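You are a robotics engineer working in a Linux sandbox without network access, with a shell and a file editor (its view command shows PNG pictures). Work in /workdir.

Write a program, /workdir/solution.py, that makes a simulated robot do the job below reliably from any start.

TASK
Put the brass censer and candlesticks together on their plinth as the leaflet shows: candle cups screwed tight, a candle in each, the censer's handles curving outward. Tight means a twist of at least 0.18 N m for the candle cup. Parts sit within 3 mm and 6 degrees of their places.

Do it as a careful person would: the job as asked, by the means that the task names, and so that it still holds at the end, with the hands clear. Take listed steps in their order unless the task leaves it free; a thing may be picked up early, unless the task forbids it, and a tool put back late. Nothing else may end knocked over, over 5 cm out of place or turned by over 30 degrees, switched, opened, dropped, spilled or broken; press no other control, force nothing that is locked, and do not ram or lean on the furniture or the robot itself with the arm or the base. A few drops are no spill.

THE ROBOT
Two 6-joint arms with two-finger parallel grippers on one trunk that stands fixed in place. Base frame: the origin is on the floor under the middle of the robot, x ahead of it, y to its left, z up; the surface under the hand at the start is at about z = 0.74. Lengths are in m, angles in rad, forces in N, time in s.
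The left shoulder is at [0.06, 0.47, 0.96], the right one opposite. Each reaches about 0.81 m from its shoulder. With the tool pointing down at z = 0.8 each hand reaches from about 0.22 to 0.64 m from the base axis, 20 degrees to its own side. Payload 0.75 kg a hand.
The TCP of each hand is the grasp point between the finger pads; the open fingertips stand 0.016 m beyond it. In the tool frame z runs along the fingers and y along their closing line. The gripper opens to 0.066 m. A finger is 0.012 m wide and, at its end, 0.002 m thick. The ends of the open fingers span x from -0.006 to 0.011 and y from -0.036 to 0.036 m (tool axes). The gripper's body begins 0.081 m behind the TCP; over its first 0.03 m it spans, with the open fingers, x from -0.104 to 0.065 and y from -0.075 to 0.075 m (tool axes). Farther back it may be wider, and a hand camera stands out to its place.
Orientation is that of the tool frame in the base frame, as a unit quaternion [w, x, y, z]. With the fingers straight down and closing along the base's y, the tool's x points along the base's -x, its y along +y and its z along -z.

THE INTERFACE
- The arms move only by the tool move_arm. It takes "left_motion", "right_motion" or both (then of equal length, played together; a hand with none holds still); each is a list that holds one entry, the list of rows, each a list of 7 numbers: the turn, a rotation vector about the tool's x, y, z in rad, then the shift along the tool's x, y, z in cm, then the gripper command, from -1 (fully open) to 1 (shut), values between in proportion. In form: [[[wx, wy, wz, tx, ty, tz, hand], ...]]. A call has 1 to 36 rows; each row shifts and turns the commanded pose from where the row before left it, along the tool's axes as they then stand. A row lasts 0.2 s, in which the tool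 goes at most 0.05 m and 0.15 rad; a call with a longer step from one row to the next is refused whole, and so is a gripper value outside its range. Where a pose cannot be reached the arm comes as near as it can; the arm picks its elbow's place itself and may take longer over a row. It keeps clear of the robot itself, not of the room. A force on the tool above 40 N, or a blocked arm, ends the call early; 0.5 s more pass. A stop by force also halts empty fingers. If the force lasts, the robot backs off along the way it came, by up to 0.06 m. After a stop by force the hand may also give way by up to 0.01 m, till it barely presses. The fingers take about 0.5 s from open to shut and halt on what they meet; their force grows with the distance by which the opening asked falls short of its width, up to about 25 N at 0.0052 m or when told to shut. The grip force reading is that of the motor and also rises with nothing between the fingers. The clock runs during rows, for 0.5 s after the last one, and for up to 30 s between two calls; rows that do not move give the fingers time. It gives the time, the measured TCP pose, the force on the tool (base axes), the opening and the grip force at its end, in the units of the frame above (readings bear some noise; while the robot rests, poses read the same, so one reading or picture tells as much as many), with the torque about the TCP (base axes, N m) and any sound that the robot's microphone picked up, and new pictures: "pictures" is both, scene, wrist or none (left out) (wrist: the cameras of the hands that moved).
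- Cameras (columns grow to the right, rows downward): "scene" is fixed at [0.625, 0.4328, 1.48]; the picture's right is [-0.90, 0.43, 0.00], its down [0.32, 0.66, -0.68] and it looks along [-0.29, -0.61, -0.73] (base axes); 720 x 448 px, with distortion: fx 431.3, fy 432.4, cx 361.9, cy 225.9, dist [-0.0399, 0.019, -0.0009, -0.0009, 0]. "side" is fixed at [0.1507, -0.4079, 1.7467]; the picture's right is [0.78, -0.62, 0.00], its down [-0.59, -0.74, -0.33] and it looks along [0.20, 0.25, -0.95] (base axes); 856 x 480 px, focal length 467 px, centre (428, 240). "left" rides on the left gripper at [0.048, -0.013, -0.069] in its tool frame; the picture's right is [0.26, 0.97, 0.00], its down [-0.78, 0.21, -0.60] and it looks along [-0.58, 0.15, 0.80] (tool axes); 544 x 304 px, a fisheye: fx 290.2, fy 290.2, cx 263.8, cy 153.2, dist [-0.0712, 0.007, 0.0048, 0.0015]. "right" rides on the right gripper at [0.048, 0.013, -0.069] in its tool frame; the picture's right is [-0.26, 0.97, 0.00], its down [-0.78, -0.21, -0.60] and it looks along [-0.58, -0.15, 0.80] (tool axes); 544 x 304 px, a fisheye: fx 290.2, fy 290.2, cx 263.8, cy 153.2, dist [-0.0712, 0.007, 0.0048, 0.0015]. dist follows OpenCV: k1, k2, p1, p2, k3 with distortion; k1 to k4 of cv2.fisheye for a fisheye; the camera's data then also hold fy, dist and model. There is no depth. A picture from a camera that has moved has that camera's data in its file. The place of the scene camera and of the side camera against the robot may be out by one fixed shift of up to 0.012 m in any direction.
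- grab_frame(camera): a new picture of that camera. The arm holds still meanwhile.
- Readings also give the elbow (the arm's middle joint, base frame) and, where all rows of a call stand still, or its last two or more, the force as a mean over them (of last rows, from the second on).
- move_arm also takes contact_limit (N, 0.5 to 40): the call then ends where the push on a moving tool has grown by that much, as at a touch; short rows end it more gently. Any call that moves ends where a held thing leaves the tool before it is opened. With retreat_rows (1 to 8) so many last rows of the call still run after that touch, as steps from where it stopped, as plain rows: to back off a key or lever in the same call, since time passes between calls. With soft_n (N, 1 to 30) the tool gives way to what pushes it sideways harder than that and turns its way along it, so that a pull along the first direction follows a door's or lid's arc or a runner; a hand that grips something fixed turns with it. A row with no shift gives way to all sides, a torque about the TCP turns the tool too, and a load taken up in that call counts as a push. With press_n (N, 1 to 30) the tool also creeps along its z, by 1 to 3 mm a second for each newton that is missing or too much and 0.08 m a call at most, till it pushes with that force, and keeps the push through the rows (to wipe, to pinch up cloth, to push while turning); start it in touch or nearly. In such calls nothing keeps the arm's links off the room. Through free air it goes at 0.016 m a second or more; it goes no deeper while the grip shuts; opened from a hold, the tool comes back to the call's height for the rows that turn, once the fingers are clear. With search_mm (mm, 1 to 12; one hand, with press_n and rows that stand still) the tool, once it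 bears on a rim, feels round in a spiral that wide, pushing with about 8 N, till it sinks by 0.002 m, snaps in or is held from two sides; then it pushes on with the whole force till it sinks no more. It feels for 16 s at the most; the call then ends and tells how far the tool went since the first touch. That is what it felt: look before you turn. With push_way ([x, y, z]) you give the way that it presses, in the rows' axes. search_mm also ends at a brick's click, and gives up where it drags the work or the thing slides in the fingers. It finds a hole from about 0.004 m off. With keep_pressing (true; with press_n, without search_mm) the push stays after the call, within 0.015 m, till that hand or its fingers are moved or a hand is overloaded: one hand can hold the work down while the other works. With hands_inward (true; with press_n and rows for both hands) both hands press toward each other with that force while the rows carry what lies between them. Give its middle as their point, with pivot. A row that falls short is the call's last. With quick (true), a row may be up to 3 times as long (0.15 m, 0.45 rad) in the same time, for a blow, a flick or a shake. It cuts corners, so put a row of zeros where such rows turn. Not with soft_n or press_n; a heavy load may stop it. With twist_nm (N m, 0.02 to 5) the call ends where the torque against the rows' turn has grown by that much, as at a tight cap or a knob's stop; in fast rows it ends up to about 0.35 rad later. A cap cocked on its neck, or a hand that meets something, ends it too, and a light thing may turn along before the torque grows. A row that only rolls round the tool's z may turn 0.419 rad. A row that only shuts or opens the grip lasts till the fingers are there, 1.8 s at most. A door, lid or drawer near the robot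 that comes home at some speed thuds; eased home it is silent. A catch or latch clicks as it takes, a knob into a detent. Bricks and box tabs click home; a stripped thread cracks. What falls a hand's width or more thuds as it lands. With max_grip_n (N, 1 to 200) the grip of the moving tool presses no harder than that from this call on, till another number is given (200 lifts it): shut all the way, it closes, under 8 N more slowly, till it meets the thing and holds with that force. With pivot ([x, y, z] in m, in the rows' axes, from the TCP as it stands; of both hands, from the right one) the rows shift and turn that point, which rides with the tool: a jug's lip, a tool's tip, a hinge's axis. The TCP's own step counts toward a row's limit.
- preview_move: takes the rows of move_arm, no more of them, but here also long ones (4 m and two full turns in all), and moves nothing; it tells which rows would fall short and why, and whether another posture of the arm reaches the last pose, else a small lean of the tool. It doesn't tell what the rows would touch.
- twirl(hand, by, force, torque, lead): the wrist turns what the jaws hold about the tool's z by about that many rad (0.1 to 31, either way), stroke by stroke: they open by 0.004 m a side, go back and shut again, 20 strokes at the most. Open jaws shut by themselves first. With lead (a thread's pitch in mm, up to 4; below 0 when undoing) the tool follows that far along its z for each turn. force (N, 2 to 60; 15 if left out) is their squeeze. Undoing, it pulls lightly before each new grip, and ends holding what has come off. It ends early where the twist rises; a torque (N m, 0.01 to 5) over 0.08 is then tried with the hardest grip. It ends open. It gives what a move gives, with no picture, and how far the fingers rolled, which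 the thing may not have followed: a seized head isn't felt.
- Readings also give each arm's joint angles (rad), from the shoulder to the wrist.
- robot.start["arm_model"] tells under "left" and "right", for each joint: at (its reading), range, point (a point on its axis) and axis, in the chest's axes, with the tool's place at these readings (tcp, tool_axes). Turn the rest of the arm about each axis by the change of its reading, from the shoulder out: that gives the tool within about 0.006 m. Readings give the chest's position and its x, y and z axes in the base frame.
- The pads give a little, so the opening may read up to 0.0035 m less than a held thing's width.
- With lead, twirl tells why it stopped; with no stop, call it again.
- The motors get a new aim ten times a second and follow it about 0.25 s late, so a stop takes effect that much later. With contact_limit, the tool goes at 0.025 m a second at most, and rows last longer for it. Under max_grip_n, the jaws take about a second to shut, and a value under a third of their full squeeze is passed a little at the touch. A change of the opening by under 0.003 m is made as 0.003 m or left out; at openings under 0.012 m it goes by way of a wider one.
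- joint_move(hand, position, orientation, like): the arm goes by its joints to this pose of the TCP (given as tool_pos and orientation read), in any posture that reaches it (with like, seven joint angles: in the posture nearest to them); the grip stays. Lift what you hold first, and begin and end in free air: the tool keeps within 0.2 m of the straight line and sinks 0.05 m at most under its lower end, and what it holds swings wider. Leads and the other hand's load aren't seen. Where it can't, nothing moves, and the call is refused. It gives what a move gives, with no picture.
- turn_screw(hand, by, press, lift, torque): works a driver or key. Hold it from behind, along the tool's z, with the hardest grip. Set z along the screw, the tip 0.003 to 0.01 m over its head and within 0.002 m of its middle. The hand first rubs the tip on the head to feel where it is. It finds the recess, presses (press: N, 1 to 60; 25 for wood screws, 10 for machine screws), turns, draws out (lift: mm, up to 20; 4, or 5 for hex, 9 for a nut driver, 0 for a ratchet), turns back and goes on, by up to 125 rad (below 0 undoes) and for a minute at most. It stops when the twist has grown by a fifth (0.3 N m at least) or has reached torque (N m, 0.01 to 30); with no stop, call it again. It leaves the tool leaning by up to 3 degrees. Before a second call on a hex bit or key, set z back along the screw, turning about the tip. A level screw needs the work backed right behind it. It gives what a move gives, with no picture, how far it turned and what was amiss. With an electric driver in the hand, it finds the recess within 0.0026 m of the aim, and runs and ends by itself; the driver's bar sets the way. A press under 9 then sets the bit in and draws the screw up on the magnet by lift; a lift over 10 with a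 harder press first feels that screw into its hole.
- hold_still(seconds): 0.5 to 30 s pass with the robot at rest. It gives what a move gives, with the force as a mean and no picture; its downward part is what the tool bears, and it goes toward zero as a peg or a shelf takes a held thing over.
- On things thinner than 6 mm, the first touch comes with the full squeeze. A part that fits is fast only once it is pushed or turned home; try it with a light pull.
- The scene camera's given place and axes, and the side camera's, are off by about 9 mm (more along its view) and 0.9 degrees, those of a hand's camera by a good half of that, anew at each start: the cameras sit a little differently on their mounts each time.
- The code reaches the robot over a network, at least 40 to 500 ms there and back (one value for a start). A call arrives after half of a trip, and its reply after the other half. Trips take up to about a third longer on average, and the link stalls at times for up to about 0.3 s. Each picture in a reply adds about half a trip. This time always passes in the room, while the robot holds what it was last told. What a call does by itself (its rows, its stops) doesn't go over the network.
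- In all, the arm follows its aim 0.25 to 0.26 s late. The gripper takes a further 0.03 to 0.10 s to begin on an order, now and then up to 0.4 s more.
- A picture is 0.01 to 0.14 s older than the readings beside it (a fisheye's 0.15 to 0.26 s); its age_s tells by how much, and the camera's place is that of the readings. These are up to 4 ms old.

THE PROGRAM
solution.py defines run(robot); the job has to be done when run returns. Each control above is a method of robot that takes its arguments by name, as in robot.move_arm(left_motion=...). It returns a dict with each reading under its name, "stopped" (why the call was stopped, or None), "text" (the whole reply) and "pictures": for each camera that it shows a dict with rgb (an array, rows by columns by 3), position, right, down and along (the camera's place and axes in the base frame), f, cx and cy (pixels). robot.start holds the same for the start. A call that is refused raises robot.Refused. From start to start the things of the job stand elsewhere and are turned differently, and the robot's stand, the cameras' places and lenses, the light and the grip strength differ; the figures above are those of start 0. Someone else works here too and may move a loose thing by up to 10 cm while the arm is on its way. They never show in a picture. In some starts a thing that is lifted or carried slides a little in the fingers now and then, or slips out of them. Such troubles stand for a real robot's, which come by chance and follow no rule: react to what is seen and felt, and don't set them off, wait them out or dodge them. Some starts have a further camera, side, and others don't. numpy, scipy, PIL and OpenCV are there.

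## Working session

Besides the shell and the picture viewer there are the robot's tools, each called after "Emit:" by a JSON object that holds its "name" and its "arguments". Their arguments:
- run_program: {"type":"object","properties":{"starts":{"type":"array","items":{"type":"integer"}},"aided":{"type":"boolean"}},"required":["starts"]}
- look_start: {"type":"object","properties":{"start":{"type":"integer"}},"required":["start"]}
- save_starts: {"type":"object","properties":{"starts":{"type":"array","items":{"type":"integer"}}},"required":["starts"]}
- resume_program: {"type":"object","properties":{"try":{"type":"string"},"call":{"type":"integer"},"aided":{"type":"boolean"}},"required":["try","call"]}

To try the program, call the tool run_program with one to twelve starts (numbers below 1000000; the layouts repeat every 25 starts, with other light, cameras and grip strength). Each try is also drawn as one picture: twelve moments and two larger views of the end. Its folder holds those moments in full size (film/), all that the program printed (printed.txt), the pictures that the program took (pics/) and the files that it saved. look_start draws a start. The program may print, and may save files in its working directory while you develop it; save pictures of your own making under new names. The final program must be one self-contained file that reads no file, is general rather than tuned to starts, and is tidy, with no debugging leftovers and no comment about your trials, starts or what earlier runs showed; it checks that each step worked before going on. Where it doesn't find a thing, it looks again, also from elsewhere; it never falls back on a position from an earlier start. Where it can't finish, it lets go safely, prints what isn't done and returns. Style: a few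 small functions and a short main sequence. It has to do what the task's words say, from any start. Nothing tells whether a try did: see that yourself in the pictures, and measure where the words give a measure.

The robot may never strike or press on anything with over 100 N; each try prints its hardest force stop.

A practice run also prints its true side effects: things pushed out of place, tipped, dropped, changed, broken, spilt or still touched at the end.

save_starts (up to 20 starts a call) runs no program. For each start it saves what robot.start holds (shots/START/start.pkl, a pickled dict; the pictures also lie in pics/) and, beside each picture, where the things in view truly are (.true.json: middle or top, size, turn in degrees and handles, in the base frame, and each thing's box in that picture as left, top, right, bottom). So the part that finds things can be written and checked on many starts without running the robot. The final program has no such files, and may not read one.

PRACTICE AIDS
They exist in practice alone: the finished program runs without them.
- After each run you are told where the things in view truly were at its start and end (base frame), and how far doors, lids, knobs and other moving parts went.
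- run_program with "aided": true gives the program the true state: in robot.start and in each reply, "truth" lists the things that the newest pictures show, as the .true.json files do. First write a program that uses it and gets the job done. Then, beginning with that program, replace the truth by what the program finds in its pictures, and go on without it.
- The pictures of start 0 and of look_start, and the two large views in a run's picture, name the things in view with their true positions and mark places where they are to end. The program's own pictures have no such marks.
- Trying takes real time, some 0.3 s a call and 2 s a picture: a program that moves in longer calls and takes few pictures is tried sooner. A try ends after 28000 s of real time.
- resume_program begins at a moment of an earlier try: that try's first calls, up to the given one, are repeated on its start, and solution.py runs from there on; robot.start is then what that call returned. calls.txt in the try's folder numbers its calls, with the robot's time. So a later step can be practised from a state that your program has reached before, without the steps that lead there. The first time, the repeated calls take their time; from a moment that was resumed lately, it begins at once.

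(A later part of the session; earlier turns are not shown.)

```bash
cd /workdir; cat src/l_screw.py src/m_job.py
```

```text
# ---------------------------------------------------------------- screwing

TIGHT = 0.18                        # N m
FIRM = np.array([2, 0, 0]) * MM     # how far off the wrist's axis, toward the pads' middle, a caught cup is held


def arc(arm, cup, step):
    """The joint path on which the hand goes round a cup's axis, clockwise or back, as far as is free."""
    room, boxes, path = Room(arm.world, cup), hand_boxes(opening_for(CUP)), [arm.joints]
    for angle in np.arange(step, np.sign(step) * 2.93, step):
        if lean(arm.pose) > np.pi - 4 * DEG:
            pose = arm.hand_at(arm.joints + np.eye(6)[5] * angle)[0]
        else:
            pose = frame(cup.place, -UP * angle) @ frame(-cup.place) @ arm.pose
        joints, miss = arm.solve(pose, path[-1])
        stretched = joints[2] < min(0.62, path[-1][2] - 0.001)
        if miss > 0.3 * MM or stretched or room.clearance(pose, boxes) < 2 * MM:
            break
        path.append(joints)
    return path[1:] if len(path) > 2 else []


def regrip(arm, cup, caught):
    """Opens the fingers, goes back round the cup and takes it anew."""
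    arm.set_opening(opening_for(CUP))
    arm.relax()
    arm.world.loosen(cup, spread_of((0.2, 0.2, 1), 0.2))
    while path := arc(arm, cup, -0.1):
        arm.follow(path)
    seize(arm, cup, fingertip(CUP) + FIRM * caught)
    arm.dip(0.004)


def run_down(arm, cup, drags):
    """Turns a cup on as far as the hand can go; tells by how many turns, and whether it has caught.

    The twist that the wrist reads while the cup runs freely is added to drags.
    """
    turns, caught = 0, False
    while not caught and (path := arc(arm, cup, 0.1)):
        before = heading(arm.pose)
        caught = not arm.follow(path, 0.5, free=False, twist_nm=0.1)
        turns += (before - heading(arm.pose) + 0.1) % (2 * np.pi) / (2 * np.pi)
        drags += [] if caught else [arm.twist]
        dbg('stroke %d%% turns' % (100 * turns), caught, round(arm.twist * 100), round(arm.width / MM, 1), arm.joints, cup.local[:3, 3] * 1000)
    return turns, caught


def wrench(arm, cup, wanted, drag):
    """Turns a caught cup slowly on, at last in small steps, till it resists with the twist wanted; gives the most."""
    path, most = arc(arm, cup, 0.05), 0
    for steps in [path[:8] or [arm.joints]] + [[joints] for joints in path[8:14]]:
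        stopped = not arm.follow(steps, 0.2, free=False, twist_nm=wanted)
        most = max(most, wanted if stopped else arm.twist - drag - 0.01)
        dbg('firm', stopped, round(wanted * 100), round(arm.twist * 100), round(drag * 100), round(arm.width / MM, 1), round(arm.joints[5], 2))
        if most >= wanted:
            break
    return most


def tighten(arm, cup, foot, caught):
    """Screws down the cup between the fingers, stroke by stroke, till a slow turn meets the twist of a tight one."""
    arm.world.put(cup, foot, cup.pose, spread_of(0.5, 0.5))
    arm.dip(0.004)
    turns, drags, margin = 0, [0.08], 0.04
    while turns < 9:
        if not caught:
            stroke, caught = run_down(arm, cup, drags)
        elif (twist := wrench(arm, cup, TIGHT + margin, np.median(drags))) < TIGHT + margin:
            stroke, caught = 0.4, twist > 0.11
            margin = max(0.01, margin - 0.01 * caught)
        else:
            return
        turns += max(stroke, 0.1)
        regrip(arm, cup, caught)
    raise Trouble('the candle cup does not get tight')


def screw_on(arm, cup, foot):
    """Takes hold of a cup that sits on its rod, unless it is in the hand, screws it tight and lets go."""
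    if anew := arm.load is None:
        grasp = Planner(arm, cup).plan(cup.pose, [cup.pose])[1]
        approach(arm, cup, grasp)
        seize(arm, cup, fingertip(CUP) + FIRM)
    tighten(arm, cup, foot, anew)
    release(arm, cup, foot)


# ---------------------------------------------------------------- the job

def lies_at(part, goals):
    """Whether a part is at one of these poses, or screwed down from there."""
    off = min((gap(part.pose, goal) for goal in goals), key=lambda off: length(off[3:]))
    off[2] -= np.clip(off[2], -part.kind.thread * MM, part.kind.leeway - 3 * MM)
    caught = part.kind in BROAD and part.seen and lean(part.pose) > 4 * DEG
    return length(off[:3]) < 4 * MM and length(off[3:]) < 12 * DEG and not caught


class Job:
    def __init__(self, robot):
        self.world = World()
        self.left, self.right = self.arms = [Arm(robot, self.world, side) for side in ('left', 'right')]
        self.fitted, self.bare = [], None

    def take_turn(self, side):
        """Parks the other arm and gives the one of this side."""
        park(self.left if side == 'right' else self.right)
        return getattr(self, side)

    def free_hands(self):
        """Puts what a hand still holds back or, failing that, on a bare place, and opens fingers that are shut."""
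        for arm in self.arms:
            if part := arm.load:
                origin, part.origin = part.origin, None
                set_down(arm, *origin or (None, resting(part.kind, part.pose, self.spots(part, arm)[0])))
            elif arm.opening == 0:
                arm.set_opening(min(WIDEST, max(arm.width + 0.016, 0.04)))

    def survey(self):
        """Finds the plinth, all parts, and room to pass a part from hand to hand."""
        for arm in self.arms:
            if not arm.tuned:
                tune(arm)
        for ground in GROUNDS:
            search(self.take_turn(ground.side), ground, ground.kinds)
        if self.bare is None:
            self.world.pegs = [part.place + UP * height for part in self.world.bodies if part.kind in PEGGED
                               for height in (0.005, 0.015, 0.025)]
            self.bare = bare_places(self.take_turn('left'))
        if missing(self.world, [PLINTH]):
            raise Trouble('cannot find the plinth')

    def find_plinth(self, plinth):
        """Finds the plinth anew, and with it all that is on it."""
        world, poses = self.world, [plinth.pose]
        riders = [body for body in world.bodies if body.rests_on(plinth)]
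        world.forget(plinth)
        try:
            search(self.take_turn('right'), MIDDLE, MIDDLE.kinds)
        finally:
            for found in world.of_kind(PLINTH):
                world.forget(found)
                poses = turned(found.pose, np.pi)
            pose = min(poses, key=lambda pose: length(gap(pose, plinth.pose)[3:]))
            world.put(plinth, None, pose, spread_of((3, 3, 0.5), (0.1, 0.1, 1)))
            world.bodies += riders
        plinth.doubted = False

    def free_seats(self, kind):
        """The bearers, and the poses on them, that still lack a part of this kind."""
        seat = frame(np.array([kind.seat[0], 0, kind.seat[1]]) * MM)
        seats = [(bearer, frame(turn=UP * turn) @ seat) for bearer in self.world.of_kind(PLINTH) + self.fitted
                 if bearer.kind is kind.bearer for turn in ((0, np.pi) if kind.seat[0] else (0,))]
        return [(bearer, seat) for bearer, seat in seats
                if all(length(part.place - apply(bearer.pose, seat[:3, 3])) > 0.02
                       for part in self.fitted if part.kind is kind)]

    def find(self, kind, bearer, seat):
        """Looks for a missing part: on its seat, in its rack, round where it was last, then everywhere."""
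        world, last = self.world, self.world.lost.get(kind)
        if last is not None and length((last - apply(bearer.pose, seat[:3, 3]))[:2]) < 0.03:
            recognise(self.right, self.view_of(last, 0), kind, bearer, seat)
        racks = [rack for rack in RACKED if RACKED[rack] is kind]
        grounds = sorted(GROUNDS, key=lambda ground: not {kind, *racks} & set(ground.kinds))
        for rack in [body for body in world.bodies if body.kind in racks and body.misses]:
            world.forget(rack)
        if missing(world, racks):
            search(self.take_turn(grounds[0].side), grounds[0], racks)
        for ground in ([] if last is None else [ground_round(last)]) + grounds:
            if missing(world, [kind]):
                hunt(self.take_turn(ground.side), ground, kind)
        if missing(world, [kind]):
            raise Trouble(f'cannot find the {kind.name}')

    def view_of(self, place, turn, slant=0.45):
        """The right hand looks at a place over the plinth from close by."""
        arm = self.take_turn('right')
        look_at(arm, *place[:2], bearing_of(arm, place) + turn, 0.11, place[2], slant)
        return arm.look()

    def spots(self, part, giver):
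        """A few bare places, away from other things, that this hand and the right one reach well; the best first."""
        room = KDTree(Room(self.world, part).dots[:, :2]).query(self.bare[:, :2])[0]
        stretch = np.maximum(*[length(self.bare - arm.shoulder) for arm in (giver, self.right)]).clip(0.48)
        spots = []
        for index in np.argsort(stretch + 3 * np.maximum(0.06 - room, 0) + (room < 0.04)):
            if not spots or room[index] > 0.04 and length(self.bare[index] - spots).min() > 0.04:
                spots.append(self.bare[index])
        return spots[:4]

    def routes(self, planner, pose, bearer, seat):
        """The right hand's best way to take a part from this pose: its cost, the grasp, the bearer and the goal.

        A handle that lies may go by way of its rack.
        """
        world, kind = self.world, planner.kind
        across = bearer.pose[:3, 0] * (bearer.kind is PLINTH)
        routes = [(*planner.plan(pose, turned(bearer.pose @ seat, kind.period), across), bearer)]
        if kind is HANDLE and lean(pose) > 45 * DEG:
            routes = [route for route in routes if route[1] is not None and abs(route[1][1, 1]) > 0.5]
            routes += [(*planner.plan(pose, turned(hole, np.pi)), rack) for rack, hole in free_holes(world, kind)]
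        return min(routes, key=lambda route: route[0] + 2 * (route[3] is not bearer), default=(np.inf,) * 4)

    def tip_over(self, arm, part):
        """Turns a part as near to upright as one hold allows, and lets it settle from close above a bare place."""
        cost, grasp, goal = Planner(arm, part).tipping(part.pose, self.spots(part, arm)[:2])
        dbg('tip', arm.side, part.kind.name, 'cost %.1f' % cost, cost < 30 and (round(tilt(part.pose @ grasp) / DEG), round(tilt(goal @ grasp) / DEG), round(lean(goal) / DEG), goal[:3, 3].round(3)))
        if cost < 30:
            pick(self.take_turn(arm.side), part, grasp)
            insert(arm, None, goal)
            release(arm, part, None)
        self.world.forget(part)
        raise Trouble(f'the {part.kind.name} could not be raised from where it lay')

    def bring_near(self, arm, part, bearer, seat):
        """An arm sets a part down on a bare place; one that lies, turned so that the right hand can raise it."""
        giver, taker, spots = Planner(arm, part), Planner(self.right, part), self.spots(part, arm)
        rest = resting(part.kind, part.pose)
        if lean(rest) < 45 * DEG:
            cost, grasp, goal = giver.plan(part.pose, turned(frame(spots[0]) @ rest, 0))
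        else:
            ways = [giver.plan(part.pose, [frame(spot, UP * turn * DEG) @ rest])
                    for spot in spots for turn in range(0, 360, 30)]
            onward = [self.routes(taker, goal, bearer, seat)[0] if cost < 25 else np.inf for cost, _, goal in ways]
            if min(onward) > 15:
                self.tip_over(arm, part)
            cost, grasp, goal = ways[np.argmin(np.add(onward, [way[0] for way in ways]))]
        dbg('near', arm.side, part.kind.name, 'cost %.1f' % cost, cost < 25 and (round(tilt(part.pose @ grasp) / DEG), round(tilt(goal @ grasp) / DEG), goal[:3, 3].round(3)))
        if cost < 25:
            pick(self.take_turn(arm.side), part, grasp)
            set_down(arm, None, goal)

    def carry(self, part, bearer, seat):
        """The right hand brings a part to its seat, or a stage nearer to it; the left passes it over if need be."""
        arm, spot = self.right, self.spots(part, self.left)[0]
        cost, grasp, goal, parent = self.routes(Planner(arm, part), part.pose, bearer, seat)
        far = length(part.place - arm.shoulder) > length(spot - arm.shoulder) + 0.03 and part.place[1] > -0.15
        if far and (cost > 3 or tilt(part.pose @ grasp) > 0.1) or cost > 7 and lean(part.pose) > 45 * DEG:
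            self.bring_near(self.left if far else arm, part, bearer, seat)
            cost, grasp, goal, parent = self.routes(Planner(arm, part), part.pose, bearer, seat)
        if cost > 20:
            self.world.forget(part)
            raise Trouble(f'cannot reach the {part.kind.name} or its place')
        dbg('plan', part.kind.name, 'cost %.1f' % cost, round(tilt(part.pose @ grasp) / DEG), round(tilt(goal @ grasp) / DEG), parent.kind.name)
        goal = inverse(parent.pose) @ goal
        pick(self.take_turn('right'), part, grasp)
        insert(arm, parent, goal)
        if not part.kind.thread or tilt(arm.pose) > 25 * DEG:
            release(arm, part, parent)

    def fit_one(self, kind, bearer, seat):
        """Brings a loose part of the kind to its seat."""
        world, arm = self.world, self.right
        if missing(world, [kind]):
            self.find(kind, bearer, seat)
        for body in world.bodies:
            if body.parent is None:
                world.loosen(body, spread_of((1, 1, 0), (0, 0, 0.4)))
        goals = turned(bearer.pose @ seat, kind.period)
        part = min((part for part in world.of_kind(kind) if part not in self.fitted),
                   key=lambda part: (not lies_at(part, goals), length(part.place - arm.shoulder)))
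        if not lies_at(part, goals):
            self.carry(part, bearer, seat)
        if part.parent not in (arm, bearer) and not lies_at(part, goals):
            self.carry(part, bearer, seat)
        if kind.thread:
            screw_on(self.take_turn('right') if arm.load is None else arm, part, bearer)
        dbg('left', kind.name, part.seen, gap(part.pose, bearer.pose @ seat)[:3] * 1000, round(lean(part.pose) / DEG, 1))
        if not lies_at(part, turned(bearer.pose @ seat, kind.period)):
            raise Trouble(f'the {kind.name} does not sit in its place')
        place = [*part.place[:2], apply(bearer.pose, seat[:3, 3])[2] - kind.thread * MM]
        world.put(part, bearer, frame(place, UP * heading(part.pose)), spread_of(0.7, (0.2, 0.2, 1)))
        self.fitted.append(part)
        if kind in BROAD and part.origin and lean(part.origin[1]) < 5 * DEG:
            self.bare = np.vstack([self.bare, part.origin[1][:3, 3]])

    def check(self):
        """Looks whether the topmost parts are still in place, as they can be only if all is sound below."""
        for part in [part for part in self.fitted if part.kind in (HANDLE, FINIAL, CANDLE)]:
            if not any(self.view_of(part.place, turn * DEG, 0.9) and part.seen for turn in (0, 50, -50)):
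                self.fitted.remove(part)
                self.world.forget(part)
                raise Trouble(f'the {part.kind.name} is no longer in its place')

    def work(self):
        """Does what is still to be done."""
        self.free_hands()
        if self.bare is None or missing(self.world, [PLINTH]):
            self.survey()
        for plinth in self.world.of_kind(PLINTH):
            if plinth.doubted:
                self.find_plinth(plinth)
        for kind in ORDER:
            while seats := self.free_seats(kind):
                save_state(kind.name, self)  # dbg
                self.fit_one(kind, *seats[0])
        self.check()

    def leave(self):
        """Lets go of all and takes the hands away."""
        self.free_hands()
        for arm in self.arms:
            park(arm)


def succeeds(step, robot):
    try:
        step()
    except (Trouble, robot.Refused) as trouble:
        print(trouble)
        dbg('TROUBLE', trouble)
        return False
    return True


def run(robot):
    job, failures = Job(robot), []
    while not (done := succeeds(job.work, robot)) and failures.count(len(job.fitted)) < 8:
        failures.append(len(job.fitted))
    any(succeeds(job.leave, robot) for _ in range(3))
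    if not done:
        lacking = [kind.name for kind in ORDER if sum(part.kind is kind for part in job.fitted) < 1 + (kind in PAIRS)]
        print('Not done:', ', '.join(lacking) or 'the last check')
```

```bash
cd /workdir; cat src/k_handle.py; cat src/z_harness.py; cat tmp/sticks.py tmp/censer.py
```

```text
# ---------------------------------------------------------------- picking and placing

def fingertip(kind):
    """The point of the hand that is to meet a part's pinch; for a cup it lies on the wrist's axis."""
    return PAD * [not kind.thread, 1, 1]


def tilt(hand):
    """How far the fingers point away from straight down."""
    return np.pi - lean(hand)


def grasps(kind, pose):
    """The hand's poses in a part's frame by which it can be taken where it lies, each with its drawback."""
    floor = apply(pose, kind.shape.dots)[:, 2].min() + MM
    tips = np.array([(x * MM, side * opening_for(kind, pose) / 2, 16 * MM) for x in (-1, 9) for side in (-1, 1)])
    pitches = np.array([7, 14, 21, 30, 40, 48, 55, 62, 70, 80, 90, 100, 110, 142, 150, 160, 180])
    for turn, x, z, drawback in kind.flats or [(turn, *kind.grip, 0) for turn in range(0, 360, 15)]:
        for pitch in [0, *pitches, *-pitches[0 if kind.flats else 5:]]:
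            grasp = downward(np.array([x, 0, z]) * MM, turn * DEG, pitch * DEG) @ frame(-fingertip(kind))
            hand = pose @ grasp
            if tilt(hand) < 46 * DEG and abs(hand[2, 1]) < 0.55:
                short = floor - apply(hand, tips)[:, 2].min()
                askew = abs(hand[2, 1]) * (12 if kind.flats else 5)
                yield grasp @ frame(-UP * np.clip(short, 0, 5 * MM)), drawback + askew + max(short / MM - 5, 0)


def opening_for(kind, pose=np.eye(4)):
    """How wide the fingers go round a part; one that has fallen over may lie close to other things."""
    return min(WIDEST, (kind.width + (16 if lean(pose) < 30 * DEG else 10)) * MM)


def strain(arm, room, pose, kind, boxes):
    """How badly a hand pose suits for taking or leaving a part; under 1 is good, over 10 will not do."""
    joints, miss = arm.solve(pose)
    if miss > 1 * MM:
        return 20 + miss / MM
    miss = arm.solve(raised(pose, (kind.entry + 15) * MM), joints)[1]
    clearance = min(room.clearance(raised(pose, lift), boxes) for lift in (0, 0.02))
    balks = sum(length(gap(pose, balk) * np.repeat([1, 0.05], 3)) < 0.018 for balk in arm.world.balks)
    freedom = abs(np.linalg.det(unit(arm.hand_at(joints)[1][:3, [0, 1, 4]].T)))
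    stretch = 2 * (1 - joints[2]) if kind.thread and tilt(pose) > 4 * DEG else 0.7 - joints[2]
    return (3 * miss / MM + 12 * np.exp(-clearance / (3 * MM)) + 4 * max(0, stretch)
            + 6 * max(0, 0.6 - freedom) + 0.03 * joints[5] ** 2 + 0.1 * abs(joints[3]) + 3 * balks)


class Planner:
    """Chooses how an arm is to take a part and in which of several poses it is to leave it."""

    def __init__(self, arm, part):
        self.arm, self.kind, self.room, self.rated = arm, part.kind, Room(arm.world, part), {}
        self.boxes = hand_boxes(opening_for(part.kind, part.pose))

    def rate(self, hand, across=np.zeros(3)):
        key = tuple(np.round(hand[:3].ravel(), 3))
        if key not in self.rated:
            self.rated[key] = strain(self.arm, self.room, hand, self.kind, self.boxes)
        return self.rated[key] + (hand[:3, 0] @ across) ** 2

    def plan(self, pose, goals, across=np.zeros(3)):
        """The cost, the grasp and the goal that serve best. At the goal the camera should look square to across."""
        options, best = [], (np.inf, None, None)
        for grasp, drawback in grasps(self.kind, pose):
            tilts, camera_low = np.array([tilt(pose @ grasp), tilt(goals[0] @ grasp)]), (goals[0] @ grasp)[2, 0] < -0.55
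            awkward = 3 * (tilts.sum() - abs(lean(pose) - lean(goals[0]))) + 0.4 * (tilts > 4 * DEG).sum()
            options.append((drawback + awkward + 7 * camera_low, grasp))
        for least, grasp in sorted(options, key=lambda option: option[0]):
            if least < best[0] and (first := least + self.rate(pose @ grasp)) < best[0]:
                best = min([best] + [(first + self.rate(goal @ grasp, across), grasp, goal) for goal in goals],
                           key=lambda option: option[0])
        return best

    def tipping(self, pose, spots):
        """The cost, the grasp and the pose in which to let a part go, so that it settles more nearly upright."""
        kind, ways = self.kind, [(np.inf, None, None)]
        picks = sorted(((drawback + self.rate(pose @ grasp), grasp) for grasp, drawback in grasps(kind, pose)),
                       key=lambda pick: -pick[0])
        for first, grasp in {tuple(grasp[2, :3].round(1)): (cost, grasp) for cost, grasp in picks}.values():
            for pitch in np.arange(-80, 81, 5) * DEG:
                held, short = (downward(UP, 0, share * pitch) @ inverse(grasp) for share in (1, 0.85))
                settled = max(lean(resting(kind, held)), lean(resting(kind, short)))
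                for spot, turn in product(spots, turned(np.eye(4), 30 * DEG)) if settled < lean(pose) - 0.8 else ():
                    goal = standing_on(kind, (turn @ held)[:3, :3], spot)
                    height = max(0, 0.007 - self.room.clearance(goal @ grasp, self.boxes))
                    if (least := first + 100 * height + 5 * settled + lean(held)) < ways[-1][0] and height < 0.06:
                        way = least + self.rate(raised(goal, height) @ grasp), grasp, raised(goal, height)
                        ways.append(min(way, ways[-1], key=lambda way: way[0]))
        return ways[-1]


def gripped(part, hand, grasp):
    """A part's pose once the closing fingers have centred and squared it."""
    local, held = inverse(hand) @ part.pose, apply(grasp, PAD)
    axes = local[:3, :3]
    normal = axes @ grasp[:3, 1] if part.kind.flats else unit(np.eye(3)[1] - axes[1, 2] * axes[:, 2])
    axes = turn_onto(normal, np.eye(3)[1]) @ axes
    return hand @ frame(apply(local, held) * [1, 0, 1] - axes @ held, axes)


def standing_on(kind, axes, place):
    """The pose with these axes in which a part's middle is over a place and its lowest point level with that."""
    return frame(place - np.r_[(axes @ kind.shape.middle)[:2], (kind.shape.dots @ axes[2]).min()], axes)


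def resting(kind, pose, place=np.zeros(3)):
    """The pose in which a part, set down as it is turned now, would lie still with its middle over a place."""
    dots, axes = kind.shape.dots, pose[:3, :3]
    faces = ConvexHull(dots - dots.mean(0)).equations
    for _ in range(4):
        axes = turn_onto(axes @ faces[np.argmax(faces[:, :3] @ axes[2] / faces[:, 3]), :3], -UP) @ axes
    upright = min(lean(pose), lean(axes)) < 15 * DEG
    return standing_on(kind, frame(turn=UP * heading(axes))[:3, :3] if upright else axes, place)


def line_up(arm, tip, spot, tolerance):
    """Turns the waist and the wrist till the shoulder alone would bring a point of the hand onto the spot."""
    push = np.zeros(6)
    for tolerance in tolerance * 1.15 ** np.arange(7):
        joints, point = arm.joints, apply(arm.pose, tip)
        moves = (lever(point - arm.place) @ arm.hand_at(joints)[1]) * [1, 1, 0, 0, 1, 0]
        step = np.linalg.lstsq(moves, spot - point)[0] * [1, 0, 1, 1, 1, 1]
        misses = abs(step) * length(moves.T)
        dbg('  line', (step * length(moves.T))[[0, 4]] * 1000)
        if length(misses) < tolerance:
            break
        push = np.where(misses > tolerance / 2, step + push * (push * step > 0), 0)
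        arm.follow([joints + push], free=False)
        push = np.where(abs(arm.joints - joints) < 0.001, np.clip(push, -0.004, 0.004), 0)


def headroom(part):
    """How far a part stands above its pinch."""
    return part.dots[:, 2].max() - apply(part.pose, part.kind.pinch)[2]


def approach(arm, part, grasp):
    """Brings the open fingers down round a part, looking at it on the way."""
    above, sighted = headroom(part) + 0.012, False
    travel(arm, arm.solve(raised(part.pose @ grasp, above + 0.04), stiff=0.1)[0], opening_for(part.kind, part.pose))
    for height in (above + 0.012, above / 2, 0.001):
        arm.look(part)
        sighted = sighted or arm.world.in_sight(part)
        if part.misses > 1 or height < above and (part.gone or not sighted):
            arm.world.forget(part)
            raise Trouble(f'the {part.kind.name} is not where it was')
        arm.glide(raised(part.pose @ grasp, height), 0.3)


def rake(arm, part):
    """Rolls a lying part, with the open fingers, away from a tray's rim; a second time, the other way."""
    middle = min((np.mean(tray.area, 1) for tray in (DARK_TRAY, RED_TRAY)), key=lambda xy: length(xy - arm.place[:2]))
    way, earlier = unit(arm.pose[:3, 1] * [1, 1, 0]), sum(length(b[:3, 3] - arm.place) < 0.02 for b in arm.world.balks)
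    goal = frame(way * 0.022 * np.sign(way[:2] @ (middle - arm.place[:2])) * (-1) ** earlier + UP * MM) @ arm.pose
    room, boxes = Room(arm.world, part), hand_boxes(arm.opening)
    dbg('RAKE', gap(goal, arm.pose)[:3] * 1000, [round(room.clearance(pose, boxes) * 1000) for pose in (arm.pose, goal)])
    if min(room.clearance(pose, boxes) for pose in (arm.pose, goal)) > 2 * MM:
        arm.glide(goal, 0.2, free=False)


def seize(arm, part, tip):
    """Brings the point tip between the open fingers onto a part's pinch, and shuts them unless they are held off."""
    kind = part.kind
    for last in (False, False, False, True):
        arm.look()
        if apply(arm.pose, tip)[2] - apply(part.pose, kind.pinch)[2] < 5 * MM:
            line_up(arm, tip, apply(part.pose, kind.pinch), 0.8 * MM)
        off = apply(part.pose, kind.pinch) - apply(arm.pose, tip)
        dbg('pick off', -off * 1000)
        if last or length(off * [1, 1, 0.6]) < 2.5 * MM:
            break
        arm.glide(frame(off) @ arm.pose, 0.3)
    arm.relax()
    held_off, hand = off[2] < -4.2 * MM, arm.pose
    if held_off and lean(part.pose) > 45 * DEG and apply(hand, 0.016 * UP)[2] < TRAY + 0.018:
        rake(arm, part)
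    elif off[2] > -6 * MM:
        arm.set_opening(0)
    dbg('closed', round(arm.width / MM, 1), arm.reply[arm.side + '_finger_force'])
    if not arm.holds(kind):
        arm.world.balks.append(hand)
        arm.world.forget(part)
        raise Trouble(f'the {kind.name} is not between the fingers')


def pick(arm, part, grasp):
    """Takes a part and lifts it clear."""
    approach(arm, part, grasp)
    seize(arm, part, apply(inverse(grasp), part.kind.pinch))
    part.origin = part.parent, part.local
    arm.world.put(part, arm, gripped(part, arm.pose, grasp), spread_of((0.7, 0.5, 0.4), (0.5, 0.5, 1)))
    arm.world.loosen(part, arm.play(spread_of(1, 3)) * np.sin(lean(part.pose)) ** 2)
    before = part.local  # dbg
    arm.look()
    arm.glide(raised(arm.pose, 0.035), 0.3)
    arm.look()
    dbg('in hand', part.seen, gap(part.local, before) * U, round(arm.width / MM, 1))


def lower(arm, target, entry, searches):
    """Lets the part in the hand down till it bears on something lightly; tells how high above its target.

    Where it catches too high, the hand may feel round for the way on, so many times at the most.
    """
    part, leeway, stalls, axis = arm.load, arm.load.kind.leeway, 0, None
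    while (height := part.place[2] - target[2, 3]) > -0.006 and (stalls < 2 or searches and height > leeway):
        depth = 0.004 + 0.0015 * stalls
        if stalls >= 2:
            arm.feel_round()
            searches, axis = searches - 1, None
        elif height > entry - 0.003 or height < 0.004:
            arm.dip(depth)
        else:
            axis = frame(part.place, target[:3, :3]) if axis is None else axis
            arm.glide(raised(axis, part.place[2] - depth - axis[2, 3]) @ inverse(part.local), 0.2, free=False)
        stalls = stalls + 1 if height - (part.place[2] - target[2, 3]) < 0.001 else 0
        dbg('  down', stalls, searches, gap(part.pose, target) * U)
    arm.relax()
    arm.world.loosen(part, arm.play(spread_of((0.2, 0.1, 0.2), (0.1, 0.5, 0.2))))
    return height


def make_sure_of(arm, bearer, near):
    """Looks whether the thing that is to take a part is still there; from near by it has to show."""
    root = bearer.root
    root.doubted = False
    arm.look(bearer)
    sights = [body.seen for body in arm.world.bodies if body.root is root]
    if root.doubted or bearer.gone or not any(sights) and (False in sights or near):
        root.doubted = True
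        raise Trouble(f'the {bearer.kind.name} is not where it was')


def insert(arm, parent, seat):
    """Brings the part in the hand onto its seat, a pose on the parent, trying again a little aside where it catches."""
    part = arm.load
    entry = part.kind.entry * MM if parent else 0.005

    def target(height=0.0):
        return raised(parent.pose @ seat if parent else seat, height)

    def hand(height):
        return target(height) @ inverse(part.local)

    back = frame(unit(hand(0)[:3, 0] * [1, 1, 0]) * -0.015)
    travel(arm, arm.solve(back @ hand(entry + 0.04), stiff=0.1)[0], 0)
    for height, near in ((0.022, False), (0.012, True)):
        if parent:
            make_sure_of(arm, parent, near)
        else:
            arm.look()
        arm.glide(hand(entry + height), 0.3)
    for attempt in range(14):
        aside = frame(turn=UP * 2.4 * attempt)[:3, 0] * 0.5 * MM * np.sqrt(max(0, attempt - 1))
        arm.look()
        arm.glide(frame(aside) @ hand(entry + 0.005), 0.3)
        if parent:
            arm.look()
            line_up(arm, part.local[:3, 3], target(entry)[:3, 3] + aside, 0.5 * MM)
        searches = parent and {FOOT: 2, PLINTH: attempt > 2}.get(parent.kind)
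        felt = lower(arm, target(), entry if parent else -np.inf, searches or 0)
        arm.look()
        dbg('lowered', part.kind.name, attempt, gap(part.pose, target()) * U)
        seen = part.place[2] - target()[2, 3]
        if not parent or seen > -0.006 and min(felt, seen + 0.002) < part.kind.leeway:
            return
        arm.glide(hand(entry + 0.012), 0.3, free=False)
        if seen < -0.006:
            break
        arm.world.loosen(parent, spread_of((0.2, 0.2, 0), (0, 0, 0.1)))
    parent.root.doubted = True
    raise Trouble(f'the {part.kind.name} does not go in')


def release(arm, part, parent):
    """Lets go of a part, draws the hand off and looks whether the part has stayed."""
    world = arm.world
    world.put(part, parent, part.pose, spread_of(0.7, 1))
    arm.set_opening(opening_for(part.kind))
    arm.look()
    away = -arm.pose[:3, 2] if tilt(arm.pose) > 42 * DEG else UP
    for step in (away * (headroom(part) + 0.035), unit(arm.pose[:3, 0] * [1, 1, 0]) * -0.02 + UP * 0.015):
        arm.glide(frame(step) @ arm.pose, 0.4)
        arm.look()
        if part.seen:
            return
    if part.seen is False:
        world.forget(part)
        raise Trouble(f'the {part.kind.name} has not stayed where it was put')


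def set_down(arm, parent, pose):
    """Leaves the part in the hand in its rack or on the table."""
    part = arm.load
    insert(arm, parent, pose)
    release(arm, part, parent)
    arm.world.put(part, parent, levelled(part.kind, part.pose), spread_of(0.7, (0.2, 0.2, 1)))


import pickle, time, os, io, traceback
np.set_printoptions(suppress=True, linewidth=220, precision=2)
U = np.array([1e3, 1e3, 1e3, 57.3, 57.3, 57.3])
LOG, LOOKS, BASE = [], [0], [0]
def dbg(*a):
    with open('dbg.txt', 'a') as f: print('[%d]' % (BASE[0] + len(LOG)), *a, file=f)
def short(b): return b.kind.name.split()[-1][:4]
import builtins
def print(*a, **k): builtins.print(*a, **k) if 'file' in k else builtins.print('[%d]' % (BASE[0] + len(LOG)), *[str(x)[:90] for x in a])
class Spy:
    def __init__(s, robot): s.robot, s.start, s.Refused = robot, robot.start, robot.Refused
    def __getattr__(s, name):
        def call(**kw):
            r = getattr(s.robot, name)(**kw)
            LOG.append((name, kw, {k: v for k, v in r.items() if k != 'pictures'}))
            if r.get('stopped'): dbg('STOP', name, r['stopped'])
            if r.get('heard'): dbg('SOUND', r['heard'])
            return r
        return call
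_study = World.study
def study(self, arm, view):
    before = arm.camera; n = BASE[0] + len(LOG)
    _study(self, arm, view)
    held = arm.load
    dbg('look', arm.side[0], (gap(arm.camera, before) * U).round(1), ' '.join('%s%s%d/%d' % (short(b), '+' if b.seen else '!', b.found.met * 100, b.found.border * 100) for b in self.bodies if b.seen is False or b.seen and (b.parent is not None or length(b.place - arm.place) < .09)))
    ids = {b: i for i, b in enumerate(self.bodies)}
    pickle.dump(dict(n=n, side=arm.side, png=cv2.imencode('.png', view.lens['rgb'])[1], lens={k: v for k, v in view.lens.items() if k != 'rgb'}, camera=arm.camera, before=before, hand=arm.pose, width=arm.width,
        joints=arm.joints, slack=arm.slack, aim=arm.aim, errors=arm.errors, read=arm.read,
        bodies=[(b.kind.name, b.pose, b.seen, 'hand' if b.parent is arm else ids.get(b.parent), b.local) for b in self.bodies]), open('look_%04d.pkl' % n, 'wb'))
World.study = study
def _names(): return {id(v): k for k, v in globals().items() if isinstance(v, (Kind, type))}
def save_state(tag, state):
    names = _names(); names[id(state.left.robot)] = 'robot'
    class P(pickle.Pickler):
        def persistent_id(s, o): return names.get(id(o))
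    for a in state.arms: a.reply = {k: v for k, v in a.reply.items() if k != 'pictures'}
    P(open('state_%04d.pkl' % (BASE[0] + len(LOG)), 'wb')).dump(state); dbg('state saved', tag)
def load_state(data, robot):
    class Q(pickle.Unpickler):
        def persistent_load(s, k): return robot if k == 'robot' else globals()[k]
    return Q(io.BytesIO(data)).load()
def run(robot):
    t = time.time()
    try: main(Spy(robot))
    except Exception: dbg(traceback.format_exc()); builtins.print(traceback.format_exc()[-400:])
    pickle.dump(({k: v for k, v in robot.start.items()}, LOG), open('log.pkl', 'wb')); print('real %.0f s, cpu %.0f s, calls %d' % (time.time() - t, time.process_time(), len(LOG)))
RESUME = None
def resumed(robot):
    if RESUME is None: return Job(robot)
    BASE[0] = RESUME[1]
    return load_state(open('/workdir/runs/%s/state_%04d.pkl' % RESUME, 'rb').read(), robot)
ORDER = (FOOT, STEM, PAN, CUP, CANDLE)
ORDER = (PEDESTAL, BOWL, HANDLE, LID, FINIAL)
GROUNDS = (MIDDLE, DARK_TRAY, RED_TRAY)
```

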